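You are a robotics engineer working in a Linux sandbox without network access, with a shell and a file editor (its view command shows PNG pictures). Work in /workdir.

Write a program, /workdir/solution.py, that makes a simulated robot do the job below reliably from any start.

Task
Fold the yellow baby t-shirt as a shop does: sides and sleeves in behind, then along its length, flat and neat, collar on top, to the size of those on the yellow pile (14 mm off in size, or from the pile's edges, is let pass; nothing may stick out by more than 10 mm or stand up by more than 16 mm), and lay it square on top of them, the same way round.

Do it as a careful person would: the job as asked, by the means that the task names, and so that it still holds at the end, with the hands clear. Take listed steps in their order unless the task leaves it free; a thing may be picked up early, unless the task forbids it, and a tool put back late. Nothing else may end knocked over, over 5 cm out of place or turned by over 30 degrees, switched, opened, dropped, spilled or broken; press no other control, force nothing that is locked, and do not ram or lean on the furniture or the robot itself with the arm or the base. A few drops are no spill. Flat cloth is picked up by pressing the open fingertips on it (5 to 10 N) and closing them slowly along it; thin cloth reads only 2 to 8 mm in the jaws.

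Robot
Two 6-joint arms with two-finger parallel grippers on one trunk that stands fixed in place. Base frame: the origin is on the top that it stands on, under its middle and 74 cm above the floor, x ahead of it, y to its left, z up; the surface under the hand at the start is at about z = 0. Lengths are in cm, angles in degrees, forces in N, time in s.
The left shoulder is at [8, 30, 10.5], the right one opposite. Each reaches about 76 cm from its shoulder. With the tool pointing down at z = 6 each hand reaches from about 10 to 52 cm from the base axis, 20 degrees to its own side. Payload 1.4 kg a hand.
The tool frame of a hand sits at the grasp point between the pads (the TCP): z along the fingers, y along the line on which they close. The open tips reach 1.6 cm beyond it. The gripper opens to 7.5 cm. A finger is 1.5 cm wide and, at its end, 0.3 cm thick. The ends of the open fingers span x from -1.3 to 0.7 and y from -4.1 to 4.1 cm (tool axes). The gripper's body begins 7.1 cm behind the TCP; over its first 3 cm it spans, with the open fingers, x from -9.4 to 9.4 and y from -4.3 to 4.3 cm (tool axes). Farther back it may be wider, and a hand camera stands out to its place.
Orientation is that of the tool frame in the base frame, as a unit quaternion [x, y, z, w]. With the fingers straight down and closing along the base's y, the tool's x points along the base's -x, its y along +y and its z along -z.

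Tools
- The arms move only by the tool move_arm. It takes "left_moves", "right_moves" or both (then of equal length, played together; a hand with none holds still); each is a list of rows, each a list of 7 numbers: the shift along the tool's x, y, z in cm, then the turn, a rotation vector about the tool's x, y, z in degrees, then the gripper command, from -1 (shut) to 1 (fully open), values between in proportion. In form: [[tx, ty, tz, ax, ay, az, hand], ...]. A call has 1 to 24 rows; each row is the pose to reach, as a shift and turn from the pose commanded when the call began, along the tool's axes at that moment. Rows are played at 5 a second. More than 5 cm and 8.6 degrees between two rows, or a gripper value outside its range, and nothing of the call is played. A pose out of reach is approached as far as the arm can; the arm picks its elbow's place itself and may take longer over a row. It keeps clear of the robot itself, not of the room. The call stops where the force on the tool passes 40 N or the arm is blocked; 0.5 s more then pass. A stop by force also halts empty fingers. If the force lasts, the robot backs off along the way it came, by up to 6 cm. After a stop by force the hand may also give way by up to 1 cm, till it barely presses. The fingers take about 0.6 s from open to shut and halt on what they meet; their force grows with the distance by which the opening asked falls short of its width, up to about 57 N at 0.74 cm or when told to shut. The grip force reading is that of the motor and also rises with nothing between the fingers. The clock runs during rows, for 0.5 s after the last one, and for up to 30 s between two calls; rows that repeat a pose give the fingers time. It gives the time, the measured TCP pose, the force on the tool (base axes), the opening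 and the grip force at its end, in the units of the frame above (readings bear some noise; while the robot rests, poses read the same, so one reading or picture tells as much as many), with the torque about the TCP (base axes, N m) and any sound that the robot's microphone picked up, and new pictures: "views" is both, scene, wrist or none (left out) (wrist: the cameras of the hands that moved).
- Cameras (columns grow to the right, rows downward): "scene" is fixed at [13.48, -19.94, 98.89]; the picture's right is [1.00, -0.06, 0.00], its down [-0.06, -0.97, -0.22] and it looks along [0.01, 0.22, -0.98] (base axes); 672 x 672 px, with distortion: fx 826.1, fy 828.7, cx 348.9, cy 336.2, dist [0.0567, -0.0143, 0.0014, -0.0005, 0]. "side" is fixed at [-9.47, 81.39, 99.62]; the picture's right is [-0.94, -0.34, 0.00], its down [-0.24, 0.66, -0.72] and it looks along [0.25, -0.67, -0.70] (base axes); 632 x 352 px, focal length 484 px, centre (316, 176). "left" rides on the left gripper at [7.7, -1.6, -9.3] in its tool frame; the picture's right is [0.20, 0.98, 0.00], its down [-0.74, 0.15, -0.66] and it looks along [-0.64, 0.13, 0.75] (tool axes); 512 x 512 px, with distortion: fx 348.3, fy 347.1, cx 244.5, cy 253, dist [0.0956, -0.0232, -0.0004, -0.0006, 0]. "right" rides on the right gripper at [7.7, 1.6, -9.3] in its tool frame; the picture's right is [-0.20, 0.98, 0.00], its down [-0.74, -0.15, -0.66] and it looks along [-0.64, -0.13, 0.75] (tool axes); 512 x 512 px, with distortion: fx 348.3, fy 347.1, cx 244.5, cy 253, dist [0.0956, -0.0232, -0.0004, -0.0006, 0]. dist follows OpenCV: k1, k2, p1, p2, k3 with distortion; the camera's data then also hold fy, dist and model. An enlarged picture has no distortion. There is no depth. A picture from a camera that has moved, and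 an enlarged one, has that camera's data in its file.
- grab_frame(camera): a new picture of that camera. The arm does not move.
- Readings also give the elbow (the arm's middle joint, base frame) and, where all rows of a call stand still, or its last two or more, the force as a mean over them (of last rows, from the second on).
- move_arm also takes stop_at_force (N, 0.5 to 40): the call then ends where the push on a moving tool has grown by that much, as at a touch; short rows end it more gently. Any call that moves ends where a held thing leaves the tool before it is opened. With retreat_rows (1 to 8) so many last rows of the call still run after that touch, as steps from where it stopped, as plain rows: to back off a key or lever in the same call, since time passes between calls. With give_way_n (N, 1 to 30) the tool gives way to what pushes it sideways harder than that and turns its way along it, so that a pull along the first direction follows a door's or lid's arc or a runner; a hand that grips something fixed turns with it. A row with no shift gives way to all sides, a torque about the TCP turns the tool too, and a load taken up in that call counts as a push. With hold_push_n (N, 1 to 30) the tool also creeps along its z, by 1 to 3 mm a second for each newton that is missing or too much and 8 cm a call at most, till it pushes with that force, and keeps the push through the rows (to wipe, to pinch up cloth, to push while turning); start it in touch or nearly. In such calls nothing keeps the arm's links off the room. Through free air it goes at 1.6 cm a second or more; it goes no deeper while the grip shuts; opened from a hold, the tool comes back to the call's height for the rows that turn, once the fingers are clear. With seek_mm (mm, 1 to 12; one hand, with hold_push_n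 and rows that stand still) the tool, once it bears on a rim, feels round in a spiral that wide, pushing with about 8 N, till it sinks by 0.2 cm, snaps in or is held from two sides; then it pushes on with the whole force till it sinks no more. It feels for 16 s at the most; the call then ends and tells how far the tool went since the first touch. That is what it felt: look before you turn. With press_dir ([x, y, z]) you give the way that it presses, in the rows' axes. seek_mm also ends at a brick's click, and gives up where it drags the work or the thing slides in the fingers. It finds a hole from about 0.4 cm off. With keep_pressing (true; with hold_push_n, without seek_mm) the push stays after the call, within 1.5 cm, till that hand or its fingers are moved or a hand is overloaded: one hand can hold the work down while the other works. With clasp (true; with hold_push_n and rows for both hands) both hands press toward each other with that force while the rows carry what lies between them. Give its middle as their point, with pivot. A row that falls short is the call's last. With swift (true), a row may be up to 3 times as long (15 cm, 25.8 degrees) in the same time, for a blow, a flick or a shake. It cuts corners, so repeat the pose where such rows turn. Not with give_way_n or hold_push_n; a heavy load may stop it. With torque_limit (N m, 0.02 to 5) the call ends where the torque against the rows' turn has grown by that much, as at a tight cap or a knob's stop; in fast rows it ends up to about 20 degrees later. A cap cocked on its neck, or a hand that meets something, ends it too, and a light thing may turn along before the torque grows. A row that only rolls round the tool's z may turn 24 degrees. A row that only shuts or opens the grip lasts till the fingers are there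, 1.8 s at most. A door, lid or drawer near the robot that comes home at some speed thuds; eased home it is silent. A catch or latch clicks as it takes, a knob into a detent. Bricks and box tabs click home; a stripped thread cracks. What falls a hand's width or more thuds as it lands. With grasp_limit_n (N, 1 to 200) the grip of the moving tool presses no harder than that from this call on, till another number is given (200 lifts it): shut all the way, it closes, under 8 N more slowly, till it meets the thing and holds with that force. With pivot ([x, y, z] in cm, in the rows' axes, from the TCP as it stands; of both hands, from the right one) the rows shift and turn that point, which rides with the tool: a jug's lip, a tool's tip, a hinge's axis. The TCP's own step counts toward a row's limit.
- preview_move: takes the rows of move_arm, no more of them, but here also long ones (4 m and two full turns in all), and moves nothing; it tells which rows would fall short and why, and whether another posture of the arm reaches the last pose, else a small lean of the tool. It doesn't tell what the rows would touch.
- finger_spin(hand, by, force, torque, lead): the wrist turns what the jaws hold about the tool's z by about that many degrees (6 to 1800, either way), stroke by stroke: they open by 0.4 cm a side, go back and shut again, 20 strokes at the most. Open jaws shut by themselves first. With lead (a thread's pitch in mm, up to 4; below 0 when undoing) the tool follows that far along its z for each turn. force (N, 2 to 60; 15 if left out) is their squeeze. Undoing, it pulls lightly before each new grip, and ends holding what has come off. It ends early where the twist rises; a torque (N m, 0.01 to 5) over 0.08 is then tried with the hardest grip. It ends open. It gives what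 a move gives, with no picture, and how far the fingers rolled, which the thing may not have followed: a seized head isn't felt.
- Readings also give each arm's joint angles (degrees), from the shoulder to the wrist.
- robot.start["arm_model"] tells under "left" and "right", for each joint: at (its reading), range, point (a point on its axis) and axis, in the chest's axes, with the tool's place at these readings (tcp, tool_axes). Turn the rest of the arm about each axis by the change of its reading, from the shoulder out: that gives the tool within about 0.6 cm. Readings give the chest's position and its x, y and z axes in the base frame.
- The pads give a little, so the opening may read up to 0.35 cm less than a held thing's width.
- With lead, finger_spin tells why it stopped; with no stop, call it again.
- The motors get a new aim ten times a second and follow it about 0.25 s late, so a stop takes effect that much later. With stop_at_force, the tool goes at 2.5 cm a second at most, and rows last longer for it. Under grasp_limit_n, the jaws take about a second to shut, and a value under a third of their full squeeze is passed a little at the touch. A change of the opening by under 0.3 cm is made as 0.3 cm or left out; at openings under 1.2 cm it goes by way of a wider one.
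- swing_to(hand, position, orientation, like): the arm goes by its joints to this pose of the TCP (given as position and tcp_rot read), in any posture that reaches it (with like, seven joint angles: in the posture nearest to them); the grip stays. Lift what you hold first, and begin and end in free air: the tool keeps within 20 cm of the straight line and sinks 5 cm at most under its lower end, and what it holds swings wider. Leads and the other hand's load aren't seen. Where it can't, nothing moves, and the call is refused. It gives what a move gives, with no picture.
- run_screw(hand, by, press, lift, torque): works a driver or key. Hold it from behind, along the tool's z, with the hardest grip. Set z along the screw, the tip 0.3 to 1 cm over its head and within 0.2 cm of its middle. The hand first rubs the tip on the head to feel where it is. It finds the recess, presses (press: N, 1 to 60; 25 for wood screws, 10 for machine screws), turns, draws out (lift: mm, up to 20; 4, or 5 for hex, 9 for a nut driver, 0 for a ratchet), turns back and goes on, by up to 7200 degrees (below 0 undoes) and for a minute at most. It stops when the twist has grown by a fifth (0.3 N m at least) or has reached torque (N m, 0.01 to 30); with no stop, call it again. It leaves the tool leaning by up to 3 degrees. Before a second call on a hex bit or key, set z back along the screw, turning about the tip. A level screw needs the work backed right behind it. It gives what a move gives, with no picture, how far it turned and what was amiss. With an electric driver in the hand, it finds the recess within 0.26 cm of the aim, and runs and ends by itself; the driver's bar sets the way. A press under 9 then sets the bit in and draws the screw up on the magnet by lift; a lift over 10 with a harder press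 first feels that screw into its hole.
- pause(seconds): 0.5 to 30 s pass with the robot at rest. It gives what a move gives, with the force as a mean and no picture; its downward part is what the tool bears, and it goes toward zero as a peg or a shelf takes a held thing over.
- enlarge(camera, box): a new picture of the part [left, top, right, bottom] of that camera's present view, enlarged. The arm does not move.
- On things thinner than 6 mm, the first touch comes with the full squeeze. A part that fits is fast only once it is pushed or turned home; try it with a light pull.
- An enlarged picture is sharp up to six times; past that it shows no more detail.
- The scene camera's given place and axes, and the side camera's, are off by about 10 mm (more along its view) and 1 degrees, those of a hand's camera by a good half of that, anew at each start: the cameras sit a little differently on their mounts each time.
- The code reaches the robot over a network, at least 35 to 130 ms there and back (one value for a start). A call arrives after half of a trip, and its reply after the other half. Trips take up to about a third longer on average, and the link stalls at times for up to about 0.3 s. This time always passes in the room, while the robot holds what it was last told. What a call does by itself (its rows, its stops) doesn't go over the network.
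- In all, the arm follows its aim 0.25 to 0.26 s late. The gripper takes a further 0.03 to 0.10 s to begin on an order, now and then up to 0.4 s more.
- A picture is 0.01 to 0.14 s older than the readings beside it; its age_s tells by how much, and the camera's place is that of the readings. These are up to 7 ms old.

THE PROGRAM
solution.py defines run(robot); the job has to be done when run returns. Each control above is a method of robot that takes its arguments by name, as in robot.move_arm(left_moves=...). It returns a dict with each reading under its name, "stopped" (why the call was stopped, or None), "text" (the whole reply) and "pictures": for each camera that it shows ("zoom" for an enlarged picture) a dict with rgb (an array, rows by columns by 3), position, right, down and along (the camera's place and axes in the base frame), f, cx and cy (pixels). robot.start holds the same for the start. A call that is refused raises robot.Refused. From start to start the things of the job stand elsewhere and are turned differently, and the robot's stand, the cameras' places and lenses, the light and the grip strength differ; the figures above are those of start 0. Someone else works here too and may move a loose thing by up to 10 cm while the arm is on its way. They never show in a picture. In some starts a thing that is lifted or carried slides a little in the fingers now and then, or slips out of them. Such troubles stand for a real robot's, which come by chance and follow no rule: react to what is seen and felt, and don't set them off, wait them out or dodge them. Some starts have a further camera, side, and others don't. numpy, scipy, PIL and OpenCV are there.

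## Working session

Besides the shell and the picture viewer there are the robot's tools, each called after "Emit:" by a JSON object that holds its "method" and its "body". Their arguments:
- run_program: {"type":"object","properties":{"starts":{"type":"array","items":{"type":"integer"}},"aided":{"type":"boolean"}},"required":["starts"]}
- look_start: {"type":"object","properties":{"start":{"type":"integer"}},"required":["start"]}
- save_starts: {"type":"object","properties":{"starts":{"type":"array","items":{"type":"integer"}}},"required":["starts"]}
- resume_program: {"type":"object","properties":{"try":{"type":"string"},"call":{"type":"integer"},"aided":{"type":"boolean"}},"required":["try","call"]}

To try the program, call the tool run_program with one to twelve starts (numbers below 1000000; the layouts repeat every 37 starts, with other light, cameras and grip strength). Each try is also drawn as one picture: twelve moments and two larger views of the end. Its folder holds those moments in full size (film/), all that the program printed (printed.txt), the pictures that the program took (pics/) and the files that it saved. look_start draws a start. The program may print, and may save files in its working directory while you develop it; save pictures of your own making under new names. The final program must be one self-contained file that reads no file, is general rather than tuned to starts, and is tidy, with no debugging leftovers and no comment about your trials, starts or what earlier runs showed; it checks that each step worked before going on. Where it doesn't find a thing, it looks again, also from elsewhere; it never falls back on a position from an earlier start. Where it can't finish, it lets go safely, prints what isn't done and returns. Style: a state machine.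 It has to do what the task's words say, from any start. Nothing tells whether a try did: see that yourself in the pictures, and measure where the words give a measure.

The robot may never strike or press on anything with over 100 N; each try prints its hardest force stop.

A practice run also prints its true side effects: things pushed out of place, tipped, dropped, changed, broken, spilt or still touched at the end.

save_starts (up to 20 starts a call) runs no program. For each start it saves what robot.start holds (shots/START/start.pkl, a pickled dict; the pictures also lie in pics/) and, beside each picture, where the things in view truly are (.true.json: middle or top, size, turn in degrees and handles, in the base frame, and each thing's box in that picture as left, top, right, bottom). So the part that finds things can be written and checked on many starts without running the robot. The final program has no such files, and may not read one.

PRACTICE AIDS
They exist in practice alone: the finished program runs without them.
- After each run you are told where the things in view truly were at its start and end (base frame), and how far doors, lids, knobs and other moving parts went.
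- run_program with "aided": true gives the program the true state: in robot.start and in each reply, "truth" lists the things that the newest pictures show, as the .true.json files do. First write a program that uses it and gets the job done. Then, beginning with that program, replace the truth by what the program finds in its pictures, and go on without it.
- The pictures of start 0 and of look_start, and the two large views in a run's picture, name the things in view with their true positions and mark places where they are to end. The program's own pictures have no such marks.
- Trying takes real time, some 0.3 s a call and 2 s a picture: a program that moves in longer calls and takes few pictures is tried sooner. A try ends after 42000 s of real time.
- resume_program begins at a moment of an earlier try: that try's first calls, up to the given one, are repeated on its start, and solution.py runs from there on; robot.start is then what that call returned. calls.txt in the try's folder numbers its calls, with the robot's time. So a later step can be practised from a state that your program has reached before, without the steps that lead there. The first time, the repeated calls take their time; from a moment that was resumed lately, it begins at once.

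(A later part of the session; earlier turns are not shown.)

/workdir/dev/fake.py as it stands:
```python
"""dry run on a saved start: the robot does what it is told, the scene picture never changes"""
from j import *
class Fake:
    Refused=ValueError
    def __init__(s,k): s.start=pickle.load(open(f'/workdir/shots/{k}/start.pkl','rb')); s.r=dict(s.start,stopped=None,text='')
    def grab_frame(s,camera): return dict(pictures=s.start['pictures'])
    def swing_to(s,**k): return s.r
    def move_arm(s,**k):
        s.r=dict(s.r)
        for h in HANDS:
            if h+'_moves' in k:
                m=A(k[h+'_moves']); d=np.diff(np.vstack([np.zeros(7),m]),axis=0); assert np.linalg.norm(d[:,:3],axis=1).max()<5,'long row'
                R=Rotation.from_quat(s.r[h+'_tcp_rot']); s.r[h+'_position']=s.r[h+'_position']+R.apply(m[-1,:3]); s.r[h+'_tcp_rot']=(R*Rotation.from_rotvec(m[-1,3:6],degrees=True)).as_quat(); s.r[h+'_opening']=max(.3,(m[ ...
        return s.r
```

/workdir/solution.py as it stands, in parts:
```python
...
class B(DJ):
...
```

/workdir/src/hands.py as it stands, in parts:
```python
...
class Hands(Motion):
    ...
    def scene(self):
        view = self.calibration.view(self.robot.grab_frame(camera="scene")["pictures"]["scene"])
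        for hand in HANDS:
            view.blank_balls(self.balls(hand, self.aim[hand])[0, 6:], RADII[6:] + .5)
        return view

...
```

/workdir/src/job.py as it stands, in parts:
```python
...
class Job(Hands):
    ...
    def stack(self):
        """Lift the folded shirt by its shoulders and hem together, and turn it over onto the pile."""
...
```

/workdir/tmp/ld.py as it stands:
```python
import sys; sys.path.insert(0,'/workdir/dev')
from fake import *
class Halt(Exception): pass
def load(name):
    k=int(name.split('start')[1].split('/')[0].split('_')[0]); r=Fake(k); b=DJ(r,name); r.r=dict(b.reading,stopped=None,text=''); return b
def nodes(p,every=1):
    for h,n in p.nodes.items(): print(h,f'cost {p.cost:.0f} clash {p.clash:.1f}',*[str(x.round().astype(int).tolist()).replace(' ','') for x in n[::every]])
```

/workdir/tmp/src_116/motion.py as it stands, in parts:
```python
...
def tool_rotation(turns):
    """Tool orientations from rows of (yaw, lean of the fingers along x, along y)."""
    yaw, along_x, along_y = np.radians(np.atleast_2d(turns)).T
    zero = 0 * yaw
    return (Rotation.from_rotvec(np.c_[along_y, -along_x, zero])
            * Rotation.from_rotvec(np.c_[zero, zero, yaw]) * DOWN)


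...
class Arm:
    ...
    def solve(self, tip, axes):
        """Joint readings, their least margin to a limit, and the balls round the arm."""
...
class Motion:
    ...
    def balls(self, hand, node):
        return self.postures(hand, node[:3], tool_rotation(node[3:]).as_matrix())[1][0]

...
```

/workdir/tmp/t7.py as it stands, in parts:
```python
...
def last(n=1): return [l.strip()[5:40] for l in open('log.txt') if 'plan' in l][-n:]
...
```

Emit:
{"method": "run_program", "body": {"starts": [1,4,5,6,9,10,12,16,17,21,29,36], "aided": true}}

```text
start 1: the program ran to its end; ended at 517 s after 203 calls; force stops 0; side effects: none; picture: runs/117_start1/film.png
truly, at the start (base frame, cm): yellow baby t-shirt middle [22.8, 23.2, 1.7], its own corners (two of the hem, then the upper outer ends) [[19.9, 20.0, 0.2], [23.9, 21.1, 0.2], [19.3, 32.7, 0.2], [30.1, 21.1, 1.2]], the middle of its top edge [21.3, 14.6, 0.3], 35% lying open; aloe sample pack middle [34.5, -34.5, 1.2], turned 94.0 degrees; rose sample pack middle [25.0, -34.5, 1.2], turned 85.0 degrees; teal sample box inner wall middle [25.0, -48.2, 0.2], turned to -0.0 degrees (shut 90.0, open 0.0); camomile sample pack middle [15.5, -34.5, 1.2], turned 92.0 degrees; teal sample box wall top middle [25.0, -50.9, 0.2], turned to -0.0 degrees (shut 90.0, open 0.0); folded baby t-shirt middle [23.5, 52.0, 5.0], turned 106.0 degrees; folded baby t-shirt middle [23.1, 52.1, 3.0], turned 107.0 degrees; folded baby t-shirt middle [22.7, 51.4, 1.0], turned 105.0 degrees; teal sample box front wall middle [25.0, -53.7, 0.2], turned to -0.0 degrees (shut 90.0, open 0.0); teal sample box right front ear middle [12.4, -53.6, 0.2], turned to -0.0 degrees (shut 90.0, open 0.0); teal sample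 box middle [25.0, -64.8, 0.2], turned -180.0 degrees
truly, at the end (base frame, cm): yellow baby t-shirt middle [34.8, -15.7, 2.9], its own corners (two of the hem, then the upper outer ends) [[43.6, -12.1, 1.7], [41.0, -14.4, 0.1], [39.2, -11.0, 0.1], [37.6, -19.2, 0.1]], the middle of its top edge [36.2, -13.3, 0.4], 18% lying open; aloe sample pack middle [34.5, -34.5, 1.2], turned 94.0 degrees; rose sample pack middle [25.0, -34.5, 1.2], turned 85.0 degrees; teal sample box inner wall middle [25.0, -48.2, 0.2], turned to -0.0 degrees (shut 90.0, open 0.0); camomile sample pack middle [15.5, -34.5, 1.2], turned 92.0 degrees; folded baby t-shirt middle [22.1, 51.6, 5.0], turned 97.0 degrees; teal sample box wall top middle [25.0, -50.9, 0.2], turned to -0.0 degrees (shut 90.0, open 0.0); folded baby t-shirt middle [21.3, 51.0, 3.0], turned 102.0 degrees; folded baby t-shirt middle [21.1, 50.9, 1.0], turned 100.0 degrees; teal sample box front wall middle [25.0, -53.7, 0.2], turned to -0.0 degrees (shut 90.0, open 0.0); teal sample box right front ear middle [12.4, -53.6, 0.2], turned to -0.0 degrees (shut 90.0, open 0.0); teal sample box middle [25.0, -64.8, 0.2], turned -180.0 degrees
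truly, parts that move: teal sample box inner wall turns from 90 (shut) to 0 (open) degrees: -0 at the start, -0 to -0 on the way, -0 at the end; teal sample box wall top turns from 90 (shut) to 0 (open) degrees: -0 at the start, -0 to -0 on the way, -0 at the end; teal sample box front wall turns from 90 (shut) to 0 (open) degrees: -0 at the start, -0 to -0 on the way, -0 at the end; teal sample box right front ear turns from 90 (shut) to 0 (open) degrees: -0 at the start, -0 to -0 on the way, -0 at the end; teal sample box right side turns from 90 (shut) to 0 (open) degrees: 0 at the start, 0 to 0 on the way, 0 at the end
stack: stopped in row 23 (right hand): the arm was blocked (forearm on something outside); the commanded pose is now the measured one
check_stack: the shirt has not all come onto the pile
put_back: no clear path for the arms
put_back: no clear path for the arms
put_back: no clear path for the arms
put_back: no clear path for the arms
Not done: the pile may be out of its place (no clear path for the arms).
Not done: the shirt does not lie folded and square on the pile.

start 4: the program ran to its end; ended at 890 s after 317 calls; force stops 0; side effects: tee pile was pushed out of place; picture: runs/117_start4/film.png
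truly, at the start (base frame, cm): yellow baby t-shirt middle [19.4, -1.1, 1.7], its own corners (two of the hem, then the upper outer ends) [[20.6, 3.1, 0.2], [17.5, 0.3, 0.2], [26.6, -8.2, 0.2], [11.9, -2.3, 1.2]], the middle of its top edge [17.0, 7.4, 0.3], 35% lying open; folded baby t-shirt middle [24.2, -21.5, 5.0], turned -120.0 degrees; folded baby t-shirt middle [23.9, -22.5, 3.0], turned -119.0 degrees; folded baby t-shirt middle [24.7, -22.1, 1.0], turned -122.0 degrees; camomile sample pack middle [24.5, 54.5, 1.2], turned -88.0 degrees; aloe sample pack middle [5.5, 54.5, 1.2], turned -86.0 degrees
truly, at the end (base frame, cm): yellow baby t-shirt middle [19.1, -0.1, 1.2], its own corners (two of the hem, then the upper outer ends) [[12.0, 3.9, 0.9], [13.9, -6.0, 2.4], [16.5, -2.2, 2.3], [14.7, -2.7, 2.6]], the middle of its top edge [9.4, 0.4, 0.2], 27% lying open; folded baby t-shirt middle [30.4, -24.1, 5.0], turned -125.0 degrees; folded baby t-shirt middle [30.0, -24.6, 3.0], turned -123.0 degrees; folded baby t-shirt middle [30.4, -24.4, 1.0], turned -125.0 degrees; camomile sample pack middle [24.5, 54.5, 1.2], turned -88.0 degrees; rose sample pack middle [15.0, 54.5, 1.2], turned -95.0 degrees
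truly, parts that move: teal sample box inner wall turns from 90 (shut) to 0 (open) degrees: -0 at the start, -0 to -0 on the way, -0 at the end; teal sample box wall top turns from 90 (shut) to 0 (open) degrees: -0 at the start, -0 to -0 on the way, -0 at the end; teal sample box front wall turns from 90 (shut) to 0 (open) degrees: -0 at the start, -0 to -0 on the way, -0 at the end; teal sample box left front ear turns from 90 (shut) to 0 (open) degrees: -0 at the start, -0 to -0 on the way, -0 at the end; teal sample box right front ear turns from 90 (shut) to 0 (open) degrees: -0 at the start, -0 to -0 on the way, -0 at the end; teal sample box left side turns from 90 (shut) to 0 (open) degrees: 0 at the start, 0 to 0 on the way, 0 at the end; teal sample box right side turns from 90 (shut) to 0 (open) degrees: 0 at the start, 0 to 0 on the way, 0 at the end
spread: stopped in row 21 (left hand): the held thing left the tool; the commanded pose is now the measured one
stack: the fingers do not get hold of the cloth
turn_packet: the folded shirt measures 14.4 by 18.9 cm
put_back: the pile cannot be pushed to its place
put_back: the pile cannot be pushed to its place
put_back: the pile cannot be pushed to its place
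put_back: the pile cannot be pushed to its place
Not done: the pile may be out of its place (the pile cannot be pushed to its place).
Not done: the shirt does not lie folded and square on the pile.

start 5: the program ran to its end; ended at 488 s after 192 calls; force stops 0; side effects: none; picture: runs/117_start5/film.png
truly, at the start (base frame, cm): yellow baby t-shirt middle [23.8, 10.9, 1.7], its own corners (two of the hem, then the upper outer ends) [[21.7, 7.1, 0.2], [25.4, 9.1, 0.2], [18.3, 19.4, 0.2], [31.4, 10.5, 1.2]], the middle of its top edge [24.3, 2.1, 0.3], 35% lying open; folded baby t-shirt middle [29.3, 41.5, 5.0], turned 64.0 degrees; folded baby t-shirt middle [29.5, 42.7, 3.0], turned 65.0 degrees; aloe sample pack middle [34.5, -44.5, 1.2], turned 94.0 degrees; folded baby t-shirt middle [28.8, 42.2, 1.0], turned 62.0 degrees; camomile sample pack middle [15.5, -44.5, 1.2], turned 92.0 degrees; teal sample box inner wall middle [25.0, -58.2, 0.2], turned to -0.0 degrees (shut 90.0, open 0.0)
truly, at the end (base frame, cm): yellow baby t-shirt middle [31.1, 41.0, 7.2], its own corners (two of the hem, then the upper outer ends) [[22.8, 40.0, 6.5], [28.4, 48.7, 6.9], [26.5, 42.2, 7.1], [29.4, 46.4, 6.6]], the middle of its top edge [23.9, 45.8, 6.2], 29% lying open; folded baby t-shirt middle [30.7, 41.7, 5.0], turned 59.0 degrees; folded baby t-shirt middle [30.5, 42.1, 3.0], turned 61.0 degrees; folded baby t-shirt middle [29.6, 41.2, 1.0], turned 58.0 degrees; aloe sample pack middle [34.5, -44.5, 1.2], turned 94.0 degrees; rose sample pack middle [25.0, -44.5, 1.2], turned 85.0 degrees; camomile sample pack middle [15.5, -44.5, 1.2], turned 92.0 degrees; teal sample box inner wall middle [25.0, -58.2, 0.2], turned to -0.0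 degrees (shut 90.0, open 0.0)
truly, parts that move: teal sample box inner wall turns from 90 (shut) to 0 (open) degrees: -0 at the start, -0 to -0 on the way, -0 at the end; teal sample box right front ear turns from 90 (shut) to 0 (open) degrees: -0 at the start, -0 to -0 on the way, -0 at the end

start 6: the program ran to its end; ended at 631 s after 251 calls; force stops 0; side effects: none; picture: runs/117_start6/film.png
truly, at the start (base frame, cm): yellow baby t-shirt middle [23.7, 16.8, 1.7], its own corners (two of the hem, then the upper outer ends) [[20.3, 14.1, 0.2], [24.4, 14.6, 0.2], [21.6, 26.8, 0.2], [30.5, 13.6, 1.2]], the middle of its top edge [20.8, 8.5, 0.3], 34% lying open; aloe sample pack middle [39.5, -34.5, 1.2], turned 94.0 degrees; rose sample pack middle [30.0, -34.5, 1.2], turned 85.0 degrees; camomile sample pack middle [20.5, -34.5, 1.2], turned 92.0 degrees; teal sample box inner wall middle [30.0, -48.2, 0.2], turned to -0.0 degrees (shut 90.0, open 0.0); teal sample box left front ear middle [42.6, -53.6, 0.2], turned to -0.0 degrees (shut 90.0, open 0.0); folded baby t-shirt middle [19.3, 54.0, 5.0], turned 95.0 degrees; folded baby t-shirt middle [18.8, 54.3, 3.0], turned 96.0 degrees; folded baby t-shirt middle [18.3, 53.9, 1.0], turned 94.0 degrees
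truly, at the end (base frame, cm): yellow baby t-shirt middle [38.8, -15.2, 3.1], its own corners (two of the hem, then the upper outer ends) [[39.7, -19.6, 0.1], [39.9, -11.2, 0.2], [35.0, -16.3, 1.6], [36.5, -12.3, 4.0]], the middle of its top edge [35.0, -13.4, 0.9], 19% lying open; aloe sample pack middle [39.5, -34.5, 1.2], turned 94.0 degrees; rose sample pack middle [30.0, -34.5, 1.2], turned 85.0 degrees; camomile sample pack middle [20.5, -34.5, 1.2], turned 92.0 degrees; teal sample box inner wall middle [30.0, -48.2, 0.2], turned to -0.0 degrees (shut 90.0, open 0.0); teal sample box left front ear middle [42.6, -53.6, 0.2], turned to -0.0 degrees (shut 90.0, open 0.0); folded baby t-shirt middle [20.3, 53.7, 5.0], turned 89.0 degrees; folded baby t-shirt middle [19.7, 54.1, 3.0], turned 92.0 degrees; folded baby t-shirt middle [19.6, 54.0, 1.0], turned 91.0 degrees
truly, parts that move: teal sample box inner wall turns from 90 (shut) to 0 (open) degrees: -0 at the start, -0 to -0 on the way, -0 at the end; teal sample box left front ear turns from 90 (shut) to 0 (open) degrees: -0 at the start, -0 to -0 on the way, -0 at the end
stack: the fingers do not get hold of the cloth
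stack: stopped in row 24 (right hand): the arm was blocked (upper arm on something outside); the commanded pose is now the measured one
check_stack: the shirt has not all come onto the pile
put_back: no clear path for the arms
put_back: no clear path for the arms
put_back: no clear path for the arms
put_back: no clear path for the arms
Not done: the pile may be out of its place (no clear path for the arms).
Not done: the shirt does not lie folded and square on the pile.

start 9: the program ran to its end; ended at 98 s after 63 calls; force stops 0; side effects: none; picture: runs/117_start9/film.png
truly, at the start (base frame, cm): yellow baby t-shirt middle [26.0, 23.7, 1.7], its own corners (two of the hem, then the upper outer ends) [[23.1, 20.5, 0.2], [27.1, 21.6, 0.2], [22.5, 33.2, 0.2], [33.3, 21.6, 1.2]], the middle of its top edge [24.5, 15.1, 0.3], 35% lying open; aloe sample pack middle [39.5, -34.5, 1.2], turned 94.0 degrees; rose sample pack middle [30.0, -34.5, 1.2], turned 85.0 degrees; camomile sample pack middle [20.5, -34.5, 1.2], turned 92.0 degrees; teal sample box inner wall middle [30.0, -48.2, 0.2], turned to -0.0 degrees (shut 90.0, open 0.0); teal sample box left front ear middle [42.6, -53.6, 0.2], turned to -0.0 degrees (shut 90.0, open 0.0); folded baby t-shirt middle [16.0, 50.4, 5.0], turned 90.0 degrees; folded baby t-shirt middle [15.7, 51.1, 3.0], turned 91.0 degrees; folded baby t-shirt middle [15.3, 50.7, 1.0], turned 88.0 degrees
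truly, at the end (base frame, cm): yellow baby t-shirt middle [26.0, 23.7, 1.7], its own corners (two of the hem, then the upper outer ends) [[23.1, 20.5, 0.2], [27.1, 21.6, 0.2], [22.5, 33.2, 0.2], [33.3, 21.6, 1.2]], the middle of its top edge [24.5, 15.1, 0.3], 35% lying open; aloe sample pack middle [39.5, -34.5, 1.2], turned 94.0 degrees; rose sample pack middle [30.0, -34.5, 1.2], turned 85.0 degrees; camomile sample pack middle [20.5, -34.5, 1.2], turned 92.0 degrees; teal sample box inner wall middle [30.0, -48.2, 0.2], turned to -0.0 degrees (shut 90.0, open 0.0); teal sample box left front ear middle [42.6, -53.6, 0.2], turned to -0.0 degrees (shut 90.0, open 0.0); folded baby t-shirt middle [16.0, 50.4, 5.0], turned 90.0 degrees; folded baby t-shirt middle [15.7, 51.1, 3.0], turned 91.0 degrees; folded baby t-shirt middle [15.3, 50.7, 1.0], turned 88.0 degrees
truly, parts that move: teal sample box inner wall turns from 90 (shut) to 0 (open) degrees: -0 at the start, -0 to -0 on the way, -0 at the end; teal sample box left front ear turns from 90 (shut) to 0 (open) degrees: -0 at the start, -0 to -0 on the way, -0 at the end
survey: no clear path for the arms
survey: no clear path for the arms
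survey: no clear path for the arms
survey: no clear path for the arms
Not done: the shirt does not lie folded and square on the pile.

start 10: the program ran to its end; ended at 575 s after 225 calls; force stops 0; side effects: none; picture: runs/117_start10/film.png
truly, at the start (base frame, cm): yellow baby t-shirt middle [20.5, 4.6, 1.7], its own corners (two of the hem, then the upper outer ends) [[19.6, 0.4, 0.2], [22.5, 3.3, 0.2], [12.7, 11.1, 0.2], [27.9, 6.4, 1.2]], the middle of its top edge [23.5, -3.6, 0.3], 35% lying open; folded baby t-shirt middle [28.6, 26.8, 5.0], turned 58.0 degrees; folded baby t-shirt middle [28.9, 27.7, 3.0], turned 59.0 degrees; folded baby t-shirt middle [28.2, 27.3, 1.0], turned 57.0 degrees; aloe sample pack middle [34.5, -49.5, 1.2], turned 94.0 degrees; rose sample pack middle [25.0, -49.5, 1.2], turned 85.0 degrees; camomile sample pack middle [15.5, -49.5, 1.2], turned 92.0 degrees; teal sample box inner wall middle [25.0, -63.2, 0.2], turned to -0.0 degrees (shut 90.0, open 0.0); teal sample box left front ear middle [37.6, -68.6, 0.2], turned to -0.0 degrees (shut 90.0, open 0.0); teal sample box wall top middle [25.0, -65.9, 0.2], turned to -0.0 degrees (shut 90.0, open 0.0); teal sample box front wall middle [25.0, -68.7, 0.2], turned to -0.0 degrees (shut 90.0, open 0.0)
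truly, at the end (base frame, cm): yellow baby t-shirt middle [28.9, 26.3, 7.2], its own corners (two of the hem, then the upper outer ends) [[20.4, 26.8, 6.7], [25.7, 32.4, 6.6], [23.2, 27.7, 6.5], [28.3, 30.6, 8.1]], the middle of its top edge [22.0, 31.2, 6.6], 26% lying open; folded baby t-shirt middle [28.3, 26.8, 5.0], turned 57.0 degrees; folded baby t-shirt middle [28.5, 27.5, 3.0], turned 57.0 degrees; folded baby t-shirt middle [27.8, 27.0, 1.0], turned 53.0 degrees; aloe sample pack middle [34.5, -49.5, 1.2], turned 94.0 degrees; rose sample pack middle [25.0, -49.5, 1.2], turned 85.0 degrees; camomile sample pack middle [15.5, -49.5, 1.2], turned 92.0 degrees; teal sample box inner wall middle [25.0, -63.2, 0.2], turned to -0.0 degrees (shut 90.0, open 0.0); teal sample box left front ear middle [37.6, -68.6, 0.2], turned to -0.0 degrees (shut 90.0, open 0.0); teal sample box wall top middle [25.0, -65.9, 0.2], turned to -0.0 degrees (shut 90.0, open 0.0)
truly, parts that move: teal sample box inner wall turns from 90 (shut) to 0 (open) degrees: -0 at the start, -0 to -0 on the way, -0 at the end; teal sample box left front ear turns from 90 (shut) to 0 (open) degrees: -0 at the start, -0 to -0 on the way, -0 at the end; teal sample box wall top turns from 90 (shut) to 0 (open) degrees: -0 at the start, -0 to -0 on the way, -0 at the end; teal sample box front wall turns from 90 (shut) to 0 (open) degrees: -0 at the start, -0 to -0 on the way, -0 at the end; teal sample box right front ear turns from 90 (shut) to 0 (open) degrees: -0 at the start, -0 to -0 on the way, -0 at the end; teal sample box right side turns from 90 (shut) to 0 (open) degrees: 0 at the start, 0 to 0 on the way, 0 at the end; teal sample box right back ear turns from 90 (shut) to 0 (open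) degrees: 0 at the start, 0 to 0 on the way, 0 at the end
stack: the fingers do not get hold of the cloth

start 12: the program ran to its end; ended at 795 s after 293 calls; force stops 0; side effects: tee pile was pushed out of place; picture: runs/117_start12/film.png
truly, at the start (base frame, cm): yellow baby t-shirt middle [15.9, 3.9, 1.7], its own corners (two of the hem, then the upper outer ends) [[18.6, 7.3, 0.2], [14.7, 6.0, 0.2], [19.8, -5.4, 0.2], [8.5, 5.7, 1.2]], the middle of its top edge [17.0, 12.6, 0.3], 34% lying open; folded baby t-shirt middle [24.6, -26.9, 5.0], turned -74.0 degrees; folded baby t-shirt middle [25.0, -27.0, 3.0], turned -72.0 degrees; folded baby t-shirt middle [25.4, -26.3, 1.0], turned -75.0 degrees; camomile sample pack middle [24.5, 54.5, 1.2], turned -88.0 degrees; rose sample pack middle [15.0, 54.5, 1.2], turned -95.0 degrees; aloe sample pack middle [5.5, 54.5, 1.2], turned -86.0 degrees
truly, at the end (base frame, cm): yellow baby t-shirt middle [29.3, -2.0, 0.4], its own corners (two of the hem, then the upper outer ends) [[10.9, -12.9, 0.5], [13.2, 11.1, 0.2], [38.5, 18.2, 0.3], [36.4, -22.7, 0.6]], the middle of its top edge [45.0, -2.6, 1.1], 97% lying open; folded baby t-shirt middle [24.3, -33.5, 5.0], turned -74.0 degrees; folded baby t-shirt middle [24.7, -33.5, 3.0], turned -72.0 degrees; folded baby t-shirt middle [25.1, -32.7, 1.0], turned -75.0 degrees; camomile sample pack middle [24.5, 54.5, 1.2], turned -88.0 degrees; rose sample pack middle [15.0, 54.5, 1.2], turned -95.0 degrees; aloe sample pack middle [5.5, 54.5, 1.2], turned -86.0 degrees
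truly, parts that move: teal sample box inner wall turns from 90 (shut) to 0 (open) degrees: -0 at the start, -0 to -0 on the way, -0 at the end; teal sample box wall top turns from 90 (shut) to 0 (open) degrees: -0 at the start, -0 to -0 on the way, -0 at the end; teal sample box front wall turns from 90 (shut) to 0 (open) degrees: -0 at the start, -0 to -0 on the way, -0 at the end; teal sample box left front ear turns from 90 (shut) to 0 (open) degrees: -0 at the start, -0 to -0 on the way, -0 at the end; teal sample box right front ear turns from 90 (shut) to 0 (open) degrees: -0 at the start, -0 to -0 on the way, -0 at the end; teal sample box left side turns from 90 (shut) to 0 (open) degrees: 0 at the start, 0 to 0 on the way, 0 at the end; teal sample box right side turns from 90 (shut) to 0 (open) degrees: 0 at the start, 0 to 0 on the way, 0 at the end

start 16: the program ran to its end; ended at 627 s after 248 calls; force stops 0; side effects: tee pile was pushed out of place; picture: runs/117_start16/film.png
truly, at the start (base frame, cm): yellow baby t-shirt middle [20.2, 4.6, 1.7], its own corners (two of the hem, then the upper outer ends) [[20.7, 8.9, 0.2], [18.1, 5.7, 0.2], [28.5, -1.2, 0.2], [13.0, 2.1, 1.2]], the middle of its top edge [16.5, 12.5, 0.3], 35% lying open; folded baby t-shirt middle [23.8, -21.9, 5.0], turned -61.0 degrees; folded baby t-shirt middle [24.3, -22.6, 3.0], turned -59.0 degrees; folded baby t-shirt middle [24.4, -21.6, 1.0], turned -62.0 degrees; camomile sample pack middle [24.5, 54.5, 1.2], turned -88.0 degrees; rose sample pack middle [15.0, 54.5, 1.2], turned -95.0 degrees; aloe sample pack middle [5.5, 54.5, 1.2], turned -86.0 degrees
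truly, at the end (base frame, cm): yellow baby t-shirt middle [19.4, 0.9, 1.2], its own corners (two of the hem, then the upper outer ends) [[13.2, 3.9, 1.9], [14.8, -1.5, 1.6], [18.0, 0.3, 1.5], [15.8, -2.9, 1.7]], the middle of its top edge [9.7, 2.5, 0.2], 29% lying open; folded baby t-shirt middle [36.1, -4.2, 3.0], turned -96.0 degrees; folded baby t-shirt middle [36.8, -4.0, 1.0], turned -98.0 degrees; folded baby t-shirt middle [36.9, -0.9, 5.0], turned -99.0 degrees; camomile sample pack middle [24.5, 54.5, 1.2], turned -88.0 degrees; rose sample pack middle [15.0, 54.5, 1.2], turned -95.0 degrees
truly, parts that move: teal sample box inner wall turns from 90 (shut) to 0 (open) degrees: -0 at the start, -0 to -0 on the way, -0 at the end; teal sample box wall top turns from 90 (shut) to 0 (open) degrees: -0 at the start, -0 to -0 on the way, -0 at the end; teal sample box front wall turns from 90 (shut) to 0 (open) degrees: -0 at the start, -0 to -0 on the way, -0 at the end; teal sample box right front ear turns from 90 (shut) to 0 (open) degrees: -0 at the start, -0 to -0 on the way, -0 at the end; teal sample box left front ear turns from 90 (shut) to 0 (open) degrees: -0 at the start, -0 to -0 on the way, -0 at the end; teal sample box right side turns from 90 (shut) to 0 (open) degrees: 0 at the start, 0 to 0 on the way, 0 at the end; teal sample box left side turns from 90 (shut) to 0 (open) degrees: 0 at the start, 0 to 0 on the way, 0 at the end
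fetch_pile: the pile is not found
fetch_pile: the pile is not found
fetch_pile: the pile is not found
fetch_pile: the pile is not found
put_back: the pile is not found
put_back: the pile is not found
put_back: the pile is not found
put_back: the pile is not found
Not done: the pile may be out of its place (the pile is not found).
Not done: the shirt does not lie folded and square on the pile.

start 17: the program ran to its end; ended at 1091 s after 379 calls; force stops 0; side effects: tee pile was pushed out of place; picture: runs/117_start17/film.png
truly, at the start (base frame, cm): yellow baby t-shirt middle [17.0, -0.8, 1.7], its own corners (two of the hem, then the upper outer ends) [[19.2, 3.0, 0.2], [15.5, 1.0, 0.2], [22.5, -9.3, 0.2], [9.5, -0.3, 1.2]], the middle of its top edge [16.7, 8.0, 0.3], 35% lying open; folded baby t-shirt middle [31.4, -22.9, 5.0], turned -54.0 degrees; folded baby t-shirt middle [31.8, -23.6, 3.0], turned -53.0 degrees; folded baby t-shirt middle [31.9, -22.8, 1.0], turned -56.0 degrees; camomile sample pack middle [24.5, 54.5, 1.2], turned -88.0 degrees
truly, at the end (base frame, cm): yellow baby t-shirt middle [32.2, -1.9, 0.4], its own corners (two of the hem, then the upper outer ends) [[15.3, -15.5, 1.0], [15.2, 9.4, 1.6], [40.2, 18.9, 0.3], [37.4, -20.0, 0.3]], the middle of its top edge [47.3, -1.7, 0.2], 94% lying open; folded baby t-shirt middle [31.0, -34.9, 5.0], turned -55.0 degrees; folded baby t-shirt middle [31.5, -35.5, 3.0], turned -54.0 degrees; folded baby t-shirt middle [31.6, -34.5, 1.0], turned -56.0 degrees; camomile sample pack middle [24.5, 54.5, 1.2], turned -88.0 degrees
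truly, parts that move: teal sample box inner wall turns from 90 (shut) to 0 (open) degrees: -0 at the start, -0 to -0 on the way, -0 at the end; teal sample box front wall turns from 90 (shut) to 0 (open) degrees: -0 at the start, -0 to -0 on the way, -0 at the end; teal sample box right front ear turns from 90 (shut) to 0 (open) degrees: -0 at the start, -0 to -0 on the way, -0 at the end; teal sample box right side turns from 90 (shut) to 0 (open) degrees: 0 at the start, 0 to 0 on the way, 0 at the end; teal sample box left side turns from 90 (shut) to 0 (open) degrees: 0 at the start, 0 to 0 on the way, 0 at the end; teal sample box wall top turns from 90 (shut) to 0 (open) degrees: -0 at the start, -0 to -0 on the way, -0 at the end
spread: stopped in row 12 (right hand): the held thing left the tool; the commanded pose is now the measured one

start 21: the program ran to its end; ended at 1321 s after 430 calls; force stops 0; side effects: none; picture: runs/117_start21/film.png
truly, at the start (base frame, cm): yellow baby t-shirt middle [18.8, 3.4, 1.7], its own corners (two of the hem, then the upper outer ends) [[15.7, 0.4, 0.2], [19.8, 1.3, 0.2], [15.9, 13.1, 0.2], [26.0, 0.9, 1.2]], the middle of its top edge [16.8, -5.1, 0.3], 35% lying open; folded baby t-shirt middle [25.3, 30.6, 5.0], turned 73.0 degrees; folded baby t-shirt middle [25.4, 32.2, 3.0], turned 74.0 degrees; folded baby t-shirt middle [24.8, 31.8, 1.0], turned 72.0 degrees; rose sample pack middle [25.0, -54.5, 1.2], turned 85.0 degrees; camomile sample pack middle [15.5, -54.5, 1.2], turned 92.0 degrees
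truly, at the end (base frame, cm): yellow baby t-shirt middle [31.7, -1.6, 0.3], its own corners (two of the hem, then the upper outer ends) [[44.0, -17.2, 0.2], [46.9, 7.3, -4.8], [25.1, 18.6, 0.9], [21.6, -20.1, 0.9]], the middle of its top edge [17.0, 0.9, 0.2], 87% lying open; folded baby t-shirt middle [25.2, 33.0, 5.0], turned 75.0 degrees; folded baby t-shirt middle [25.3, 34.5, 3.0], turned 76.0 degrees; folded baby t-shirt middle [24.7, 33.9, 1.0], turned 74.0 degrees; rose sample pack middle [25.0, -54.5, 1.2], turned 85.0 degrees; camomile sample pack middle [15.5, -54.5, 1.2], turned 92.0 degrees
truly, parts that move: teal sample box inner wall turns from 90 (shut) to 0 (open) degrees: -0 at the start, -0 to -0 on the way, -0 at the end; teal sample box wall top turns from 90 (shut) to 0 (open) degrees: -0 at the start, -0 to -0 on the way, -0 at the end; teal sample box front wall turns from 90 (shut) to 0 (open) degrees: -0 at the start, -0 to -0 on the way, -0 at the end
turn_over: the fingers do not get hold of the cloth

start 29: the program ran to its end; ended at 503 s after 193 calls; force stops 0; side effects: none; picture: runs/117_start29/film.png
truly, at the start (base frame, cm): yellow baby t-shirt middle [20.3, -3.3, 1.7], its own corners (two of the hem, then the upper outer ends) [[22.5, 0.5, 0.2], [18.8, -1.4, 0.2], [25.7, -11.9, 0.2], [12.8, -2.7, 1.2]], the middle of its top edge [20.0, 5.5, 0.3], 35% lying open; folded baby t-shirt middle [29.6, -31.2, 5.0], turned -52.0 degrees; folded baby t-shirt middle [30.1, -31.9, 3.0], turned -51.0 degrees; folded baby t-shirt middle [30.1, -31.1, 1.0], turned -54.0 degrees; camomile sample pack middle [24.5, 54.5, 1.2], turned -88.0 degrees; rose sample pack middle [15.0, 54.5, 1.2], turned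 -95.0 degrees; aloe sample pack middle [5.5, 54.5, 1.2], turned -86.0 degrees
truly, at the end (base frame, cm): yellow baby t-shirt middle [31.9, -32.3, 7.2], its own corners (two of the hem, then the upper outer ends) [[36.8, -26.1, 7.0], [38.3, -32.3, 6.5], [31.6, -27.5, 7.8], [35.7, -32.0, 7.0]], the middle of its top edge [39.1, -29.0, 6.8], 27% lying open; folded baby t-shirt middle [32.2, -31.5, 5.0], turned -59.0 degrees; folded baby t-shirt middle [32.8, -31.7, 3.0], turned -58.0 degrees; folded baby t-shirt middle [33.5, -29.4, 1.0], turned -63.0 degrees; camomile sample pack middle [24.5, 54.5, 1.2], turned -88.0 degrees; rose sample pack middle [15.0, 54.5, 1.2], turned -95.0 degrees; aloe sample pack middle [5.5, 54.5, 1.2], turned -86.0 degrees
truly, parts that move: teal sample box inner wall turns from 90 (shut) to 0 (open) degrees: -0 at the start, -0 to -0 on the way, -0 at the end; teal sample box wall top turns from 90 (shut) to 0 (open) degrees: -0 at the start, -0 to -0 on the way, -0 at the end; teal sample box front wall turns from 90 (shut) to 0 (open) degrees: -0 at the start, -0 to -0 on the way, -0 at the end; teal sample box right front ear turns from 90 (shut) to 0 (open) degrees: -0 at the start, -0 to -0 on the way, -0 at the end; teal sample box right side turns from 90 (shut) to 0 (open) degrees: 0 at the start, 0 to 0 on the way, 0 at the end; teal sample box left side turns from 90 (shut) to 0 (open) degrees: 0 at the start, 0 to 0 on the way, 0 at the end

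start 36: the program ran to its end; ended at 991 s after 392 calls; force stops 0; side effects: none; picture: runs/117_start36/film.png
truly, at the start (base frame, cm): yellow baby t-shirt middle [17.8, -1.2, 1.7], its own corners (two of the hem, then the upper outer ends) [[14.4, -3.8, 0.2], [18.5, -3.5, 0.2], [16.1, 8.8, 0.2], [24.6, -4.6, 1.2]], the middle of its top edge [14.7, -9.4, 0.3], 35% lying open; folded baby t-shirt middle [25.9, 29.5, 5.0], turned 98.0 degrees; folded baby t-shirt middle [25.5, 29.7, 3.0], turned 100.0 degrees; folded baby t-shirt middle [25.0, 29.0, 1.0], turned 97.0 degrees; aloe sample pack middle [29.5, -49.5, 1.2], turned 94.0 degrees; rose sample pack middle [20.0, -49.5, 1.2], turned 85.0 degrees; camomile sample pack middle [10.5, -49.5, 1.2], turned 92.0 degrees; teal sample box inner wall middle [20.0, -63.2, 0.2], turned to -0.0 degrees (shut 90.0, open 0.0); teal sample box left front ear middle [32.6, -68.6, 0.2], turned to -0.0 degrees (shut 90.0, open 0.0); teal sample box wall top middle [20.0, -65.9, 0.2], turned to -0.0 degrees (shut 90.0, open 0.0)
truly, at the end (base frame, cm): yellow baby t-shirt middle [24.4, -2.3, 0.9], its own corners (two of the hem, then the upper outer ends) [[17.1, -22.2, 1.5], [31.9, -4.7, 2.8], [18.1, 17.5, 0.9], [34.6, -12.2, 0.2]], the middle of its top edge [33.8, 5.8, 1.0], 53% lying open; folded baby t-shirt middle [25.8, 32.0, 5.0], turned 100.0 degrees; folded baby t-shirt middle [25.4, 32.1, 3.0], turned 101.0 degrees; folded baby t-shirt middle [24.9, 31.3, 1.0], turned 98.0 degrees; aloe sample pack middle [29.5, -49.5, 1.2], turned 94.0 degrees; rose sample pack middle [20.0, -49.5, 1.2], turned 85.0 degrees; camomile sample pack middle [10.5, -49.5, 1.2], turned 92.0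 degrees; teal sample box left front ear middle [32.6, -68.6, 0.2], turned to -0.0 degrees (shut 90.0, open 0.0)
truly, parts that move: teal sample box inner wall turns from 90 (shut) to 0 (open) degrees: -0 at the start, -0 to -0 on the way, -0 at the end; teal sample box left front ear turns from 90 (shut) to 0 (open) degrees: -0 at the start, -0 to -0 on the way, -0 at the end; teal sample box wall top turns from 90 (shut) to 0 (open) degrees: -0 at the start, -0 to -0 on the way, -0 at the end; teal sample box front wall turns from 90 (shut) to 0 (open) degrees: -0 at the start, -0 to -0 on the way, -0 at the end; teal sample box right front ear turns from 90 (shut) to 0 (open) degrees: -0 at the start, -0 to -0 on the way, -0 at the end; teal sample box right side turns from 90 (shut) to 0 (open) degrees: 0 at the start, 0 to 0 on the way, 0 at the end; teal sample box left side turns from 90 (shut) to 0 (open) degrees: 0 at the start, 0 to 0 on the way, 0 at the end; teal sample box back wall turns from 90 (shut) to 0 (open) degrees: -0 at the start, -0 to -0 on the way, -0 at the end
check_sides: the right side is not folded straight
turn_over: the fingers do not get hold of the cloth
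turn_over: a pose is out of reach
turn_over: a pose is out of reach
turn_over: a pose is out of reach
```

```bash
cd /workdir
for k in 1 6; do echo == $k; grep -B7 -A7 'TROUBLE stopped' runs/117_start$k/log.txt | cut -c1-175 | grep -v '^PILE\|^SHIRT'| head -14; grep -n -i 'blocked' runs/117_start$k/calls.txt | cut -c1-250; done; ls runs/117_start1/film
```

```text
== 1
  #161 t=419 w=2418 |l [40.8  2.9  3.6] d=[-0.1  0.1 -0.2] [-18. -11. -32.] o=4.8 f=0.2 |r [ 40.5 -12.3   4. ] d=[-0.2  0.   0.2] [16. -9. 33.] o=4.8 f=-0.8
  plan cost=36 clash=-1.1
  #163 t=421 w=2432 |l [40.9  2.8  1.5] d=[0.  0.  0.5] [-18. -11. -32.] o=4.78 f=4.3 |r [ 40.5 -12.3   1.6] d=[-0.1  0.   0.7] [16. -9. 33.] o=4.78 f=4.9
  #164 t=422 w=2461 |l [40.4  1.   2. ] d=[0.1 0.2 0.3] [-18. -11. -32.] o=4.8 f=-0.7 |r [ 40.1 -10.7   1.7] d=[-0.  -0.3 -0.2] [16. -9. 33.] o=4.8 f=0.0
  #165 t=425 w=2521 |l [40.3  0.5  1.3] d=[ 0.  -0.3  0.9] [-18. -11. -32.] o=0.56 f=3.2 |r [ 40.2 -10.2   1.4] d=[0.1 0.1 0.9] [16. -9. 33.] o=0.61 f=2.8
PINCH calls 2 ('l', 0.56) ('r', 0.61)
  #166 t=430 w=2690 |l [22.2  5.6 17.9] d=[0. 0. 0.] [-114.   11.  -76.] o=0.53 f=-1.0 |r [21.4 -5.4 17.7] d=[0. 0. 0.] [107.  21.  74.] o=0.57 f=0.3
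TROUBLE stopped in row 23 (right hand): the arm was blocked (forearm on something outside); the commanded pose is now the measured one
  plan cost=1 clash=-1.8
  #167 t=435 w=2845 |l [35.3  1.7  3.9] d=[ 1.3 -3.8  0.9] [-56.   8.   0.] o=0.52 f=-1.7 |r [ 34.9 -11.5   3.9] d=[0.9 3.  0.9] [-1.  8.  0.] o=0.57 f=1.7
  #168 t=436 w=2879 |l [34.5  4.9  3.6] d=[ 0.5 -0.6  0.6] [-56.   8.   0.] o=2.52 f=0.1 |r [ 34.5 -13.8   3.5] d=[0.5 0.7 0.5] [-1.  8.  0.] o=2.47 f=-0.2
  #169 t=438 w=2881 |l [33.8  5.5  3.8] d=[ 0.1 -0.1 -0.2] [-56.   8.   0.] o=2.52 f=-1.6 |r [ 33.8 -14.3   3.9] d=[ 0.1  0.2 -0.1] [-1.  8.  0.] o=2.47 f=-2.3
  #170 t=439 w=2882 |l [33.9  5.5  7.8] d=[ 0.2 -0.  -0.2] [-56.   8.   0.] o=2.52 f=-3.0 |r [ 33.8 -14.2   7.9] d=[ 0.1  0.3 -0.1] [-1.  8.  0.] o=2.47 f=-3.3
STATE check_stack call 170
== 6
  #209 t=532 w=3752 |l [40.9  1.7  4.4] d=[ 0.1 -0.1  0.4] [-17. -10. -32.] o=5.52 f=1.3 |r [ 40.6 -11.3   4.2] d=[-0.1  0.2  0.2] [ 16. -10.  33.] o=5.6 f=1.2
  plan cost=33 clash=-1.4
  #211 t=534 w=3756 |l [40.9  1.6  1.7] d=[ 0.1 -0.1  0.5] [-17. -10. -32.] o=5.5 f=3.6 |r [ 40.6 -11.4   1.6] d=[0.  0.1 0.5] [ 16. -10.  33.] o=5.6 f=2.9
  #212 t=535 w=3768 |l [39.9 -0.4  2.1] d=[-0.1  0.1  0.2] [-17. -10. -32.] o=5.52 f=-1.2 |r [40.1 -9.5  1.7] d=[ 0.1 -0.2 -0.2] [ 16. -10.  33.] o=5.6 f=0.3
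  #213 t=537 w=3806 |l [40.  -0.5  1.1] d=[-0.  -0.1  0.7] [-17. -10. -32.] o=0.48 f=2.7 |r [40.1 -9.2  1. ] d=[0.1 0.1 0.6] [ 16. -10.  33.] o=0.78 f=3.6
PINCH calls 2 ('l', 0.48) ('r', 0.78)
  #214 t=542 w=3963 |l [20.5  5.  17.5] d=[0. 0. 0.] [-109.   23.  -74.] o=0.44 f=-4.1 |r [21.5 -3.7 17.6] d=[0. 0. 0.] [120.   9.  77.] o=0.72 f=0.1
TROUBLE stopped in row 24 (right hand): the arm was blocked (upper arm on something outside); the commanded pose is now the measured one
  plan cost=3 clash=-1.4
  #215 t=547 w=4140 |l [34.2  1.4  3.9] d=[ 0.2 -3.8  0.9] [-56.   8.   0.] o=0.42 f=-1.0 |r [ 35.6 -11.9   4.3] d=[1.6 2.9 1.3] [134.   0.  16.] o=0.72 f=0.9
  #216 t=548 w=4181 |l [34.4  4.4  3.7] d=[ 0.4 -0.8  0.7] [-56.   8.   0.] o=2.52 f=-0.6 |r [ 34.4 -14.2   3.6] d=[0.4 0.6 0.6] [134.   0.  16.] o=2.52 f=0.5
  #217 t=549 w=4207 |l [33.6  5.1  4. ] d=[-0.  -0.1 -0. ] [-56.   8.   0.] o=2.52 f=-0.6 |r [ 33.8 -15.1   3.9] d=[-0.2  0.4 -0.1] [134.   0.  16.] o=2.54 f=-2.1
  #218 t=550 w=4229 |l [33.6  5.   8. ] d=[-0.  -0.2  0. ] [-56.   8.   0.] o=2.52 f=-1.8 |r [ 33.9 -15.2   7.9] d=[-0.1  0.2 -0.1] [134.   0.  16.] o=2.52 f=-2.3
STATE check_stack call 218
00_0s.png
01_41s.png
02_75s.png
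03_145s.png
04_199s.png
05_272s.png
06_333s.png
07_402s.png
08_419s.png
09_468s.png
10_510s.png
11_517s.png
```

View /workdir/runs/117_start1/film.png

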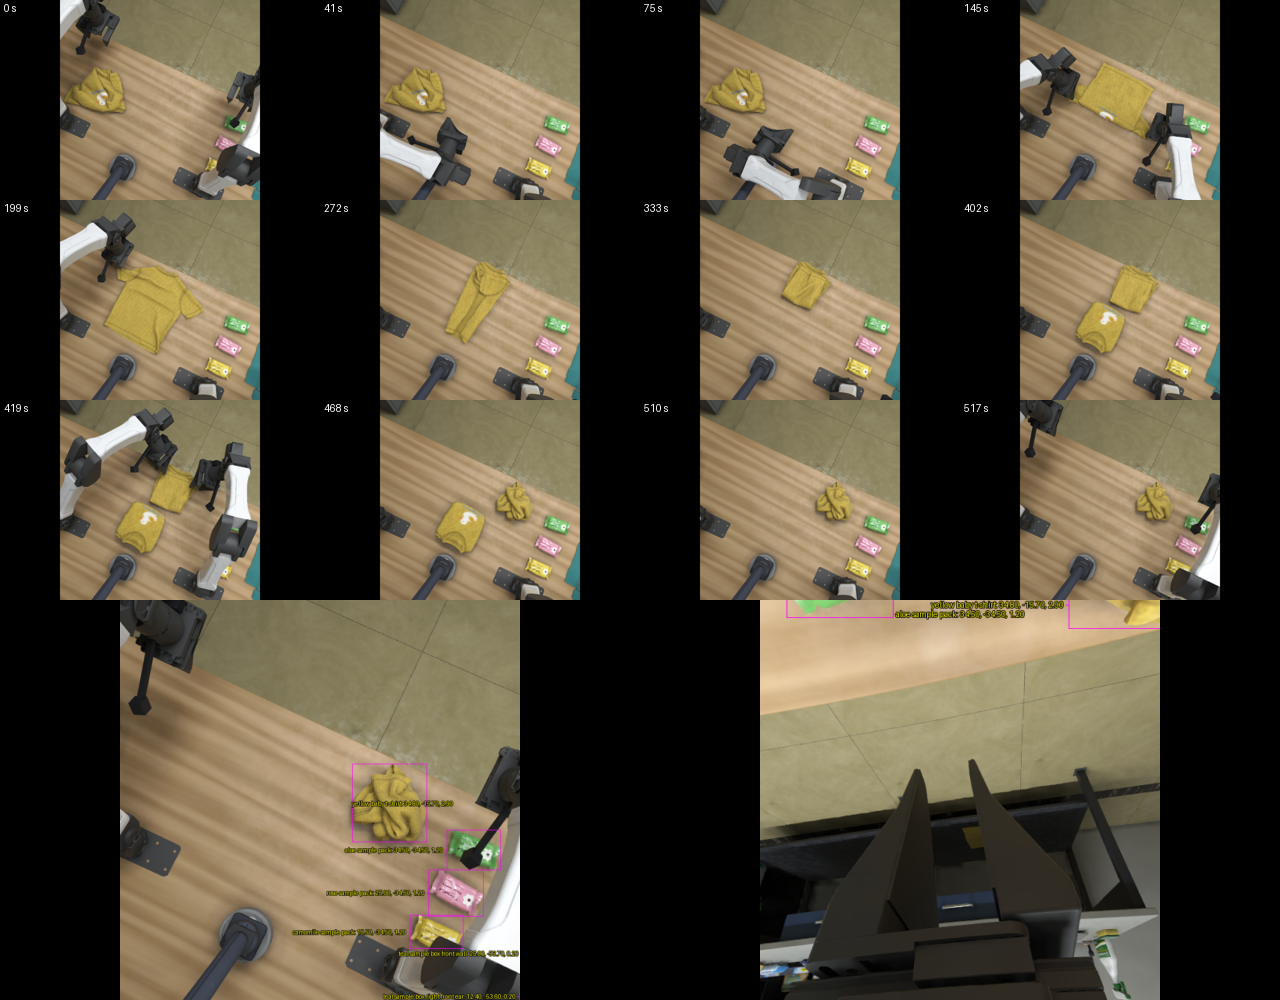

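```bash
cd /workdir; cat > tmp/e14.py <<'E'
from ld import *
for nm,node in (('117_start1/check_stack_170',[21.4,-5.4,17.7,107,21,74]),('117_start6/check_stack_218',[21.5,-3.7,17.6,120,9,77])):
    b=load(nm); B=b.balls('right',A(node,float))[0]; print(nm,'wrist',B[7].round(),'knuckle',B[8].round(),'elbow',B[11].round(),b.arm['right'].solve(A(node[:3]),tool_rotation(node[3:]).as_matrix())[0].round())
import glob
for k in (1,5,6,10,21):
    nm=sorted(glob.glob(f'/workdir/runs/117_start{k}/stack_*.pkl'))[-1][14:-4]; b=load(nm); b.find_packet=lambda:(b.frame,A([8,8.9])); b.confirm=lambda s:None; b.pinch=lambda g:None; b.from_above=lambda *a:b.shape; b.find_pile=lambda:None
    job.FOLDED.fit=lambda *a:b.pile; b.stack()
    for h in HANDS:
        E=A([b.balls(h,n)[0,11] for n in b.last.nodes[h]]); i=np.argmin(E[:,0]); print(k,h,'elbow',E[i].round(),'lowest',E[:,2].min().round(),'y',np.abs(E[:,1]).max().round(),b.last.nodes[h][i].round())
E
cd tmp/dry; PYTHONPATH=$PYTHONPATH:/workdir/tmp python3 ../e14.py; cd ../..; ls shots/*/pics/*side.png | sed 's/shots.//; s/.pics.*//' | sort -n | tr '\n' ' '; python3 - <<'E'
import cv2,numpy as np,glob
T=[]
for k in (1,6,5,10):
    f=glob.glob(f'/workdir/shots/{k}/pics/*scene.png')[0]; T.append(cv2.resize(cv2.imread(f),(370,370),interpolation=cv2.INTER_AREA))
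cv2.imwrite('/workdir/tmp/a.jpg',np.hstack(T))
E
```

```text
117_start1/check_stack_170 wrist [ 17. -20.  31.] knuckle [ 10. -26.  27.] elbow [ -8. -43.  26.] [[ 43. -54. 155.   6.  59. -41.]]
117_start6/check_stack_218 wrist [ 19. -19.  31.] knuckle [ 12. -25.  27.] elbow [ -7. -41.  29.] [[ 40. -45. 154.   0.  49. -48.]]
1 left elbow [-10.  42.  25.] lowest 21.0 y 52.0 [  21.    6.   17. -123.   12.  -77.]
1 right elbow [ -8. -40.  28.] lowest 23.0 y 50.0 [24. -6. 18. 95. 23. 74.]
5 left elbow [-9. 41. 27.] lowest 20.0 y 51.0 [ 25.   7.  19. -69.  31. -67.]
5 right elbow [ -8. -42.  27.] lowest 21.0 y 51.0 [ 21.  -4.  17. 129.   3.  78.]
6 left elbow [-8. 41. 28.] lowest 23.0 y 51.0 [ 24.   5.  18. -94.  25. -73.]
6 right elbow [ -7. -42.  28.] lowest 20.0 y 51.0 [ 21.  -4.  17. 125.   9.  77.]
10 left elbow [-6. 41. 29.] lowest 23.0 y 51.0 [ 24.   4.  18. -96.  22. -74.]
10 right elbow [ -7. -42.  28.] lowest 24.0 y 50.0 [ 20.  -4.  17. 122.  12.  77.]
0 1 2 3 4 5 6 7 8 9 10 11 12 13 14 15 16 17 18 19 20 21 22 23 24 25 26 27 28 29 30 31 32 33 34 35 36 37 38 39 Traceback (most recent call last):
  File "/workdir/tmp/dry/../e14.py", line 6, in <module>
    nm=sorted(glob.glob(f'/workdir/runs/117_start{k}/stack_*.pkl'))[-1][14:-4]; b=load(nm); b.find_packet=lambda:(b.frame,A([8,8.9])); b.confirm=lambda s:None; b.pinch=lambda g:None; b.from_above=lambda *a:b.shape; b.find_pile=lambda:None
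       ~~~~~~~~~~~~~~~~~~~~~~~~~~~~~~~~~~~~~~~~~~~~~~~~~~~~~~~~~~~~^^^^
IndexError: list index out of range
```

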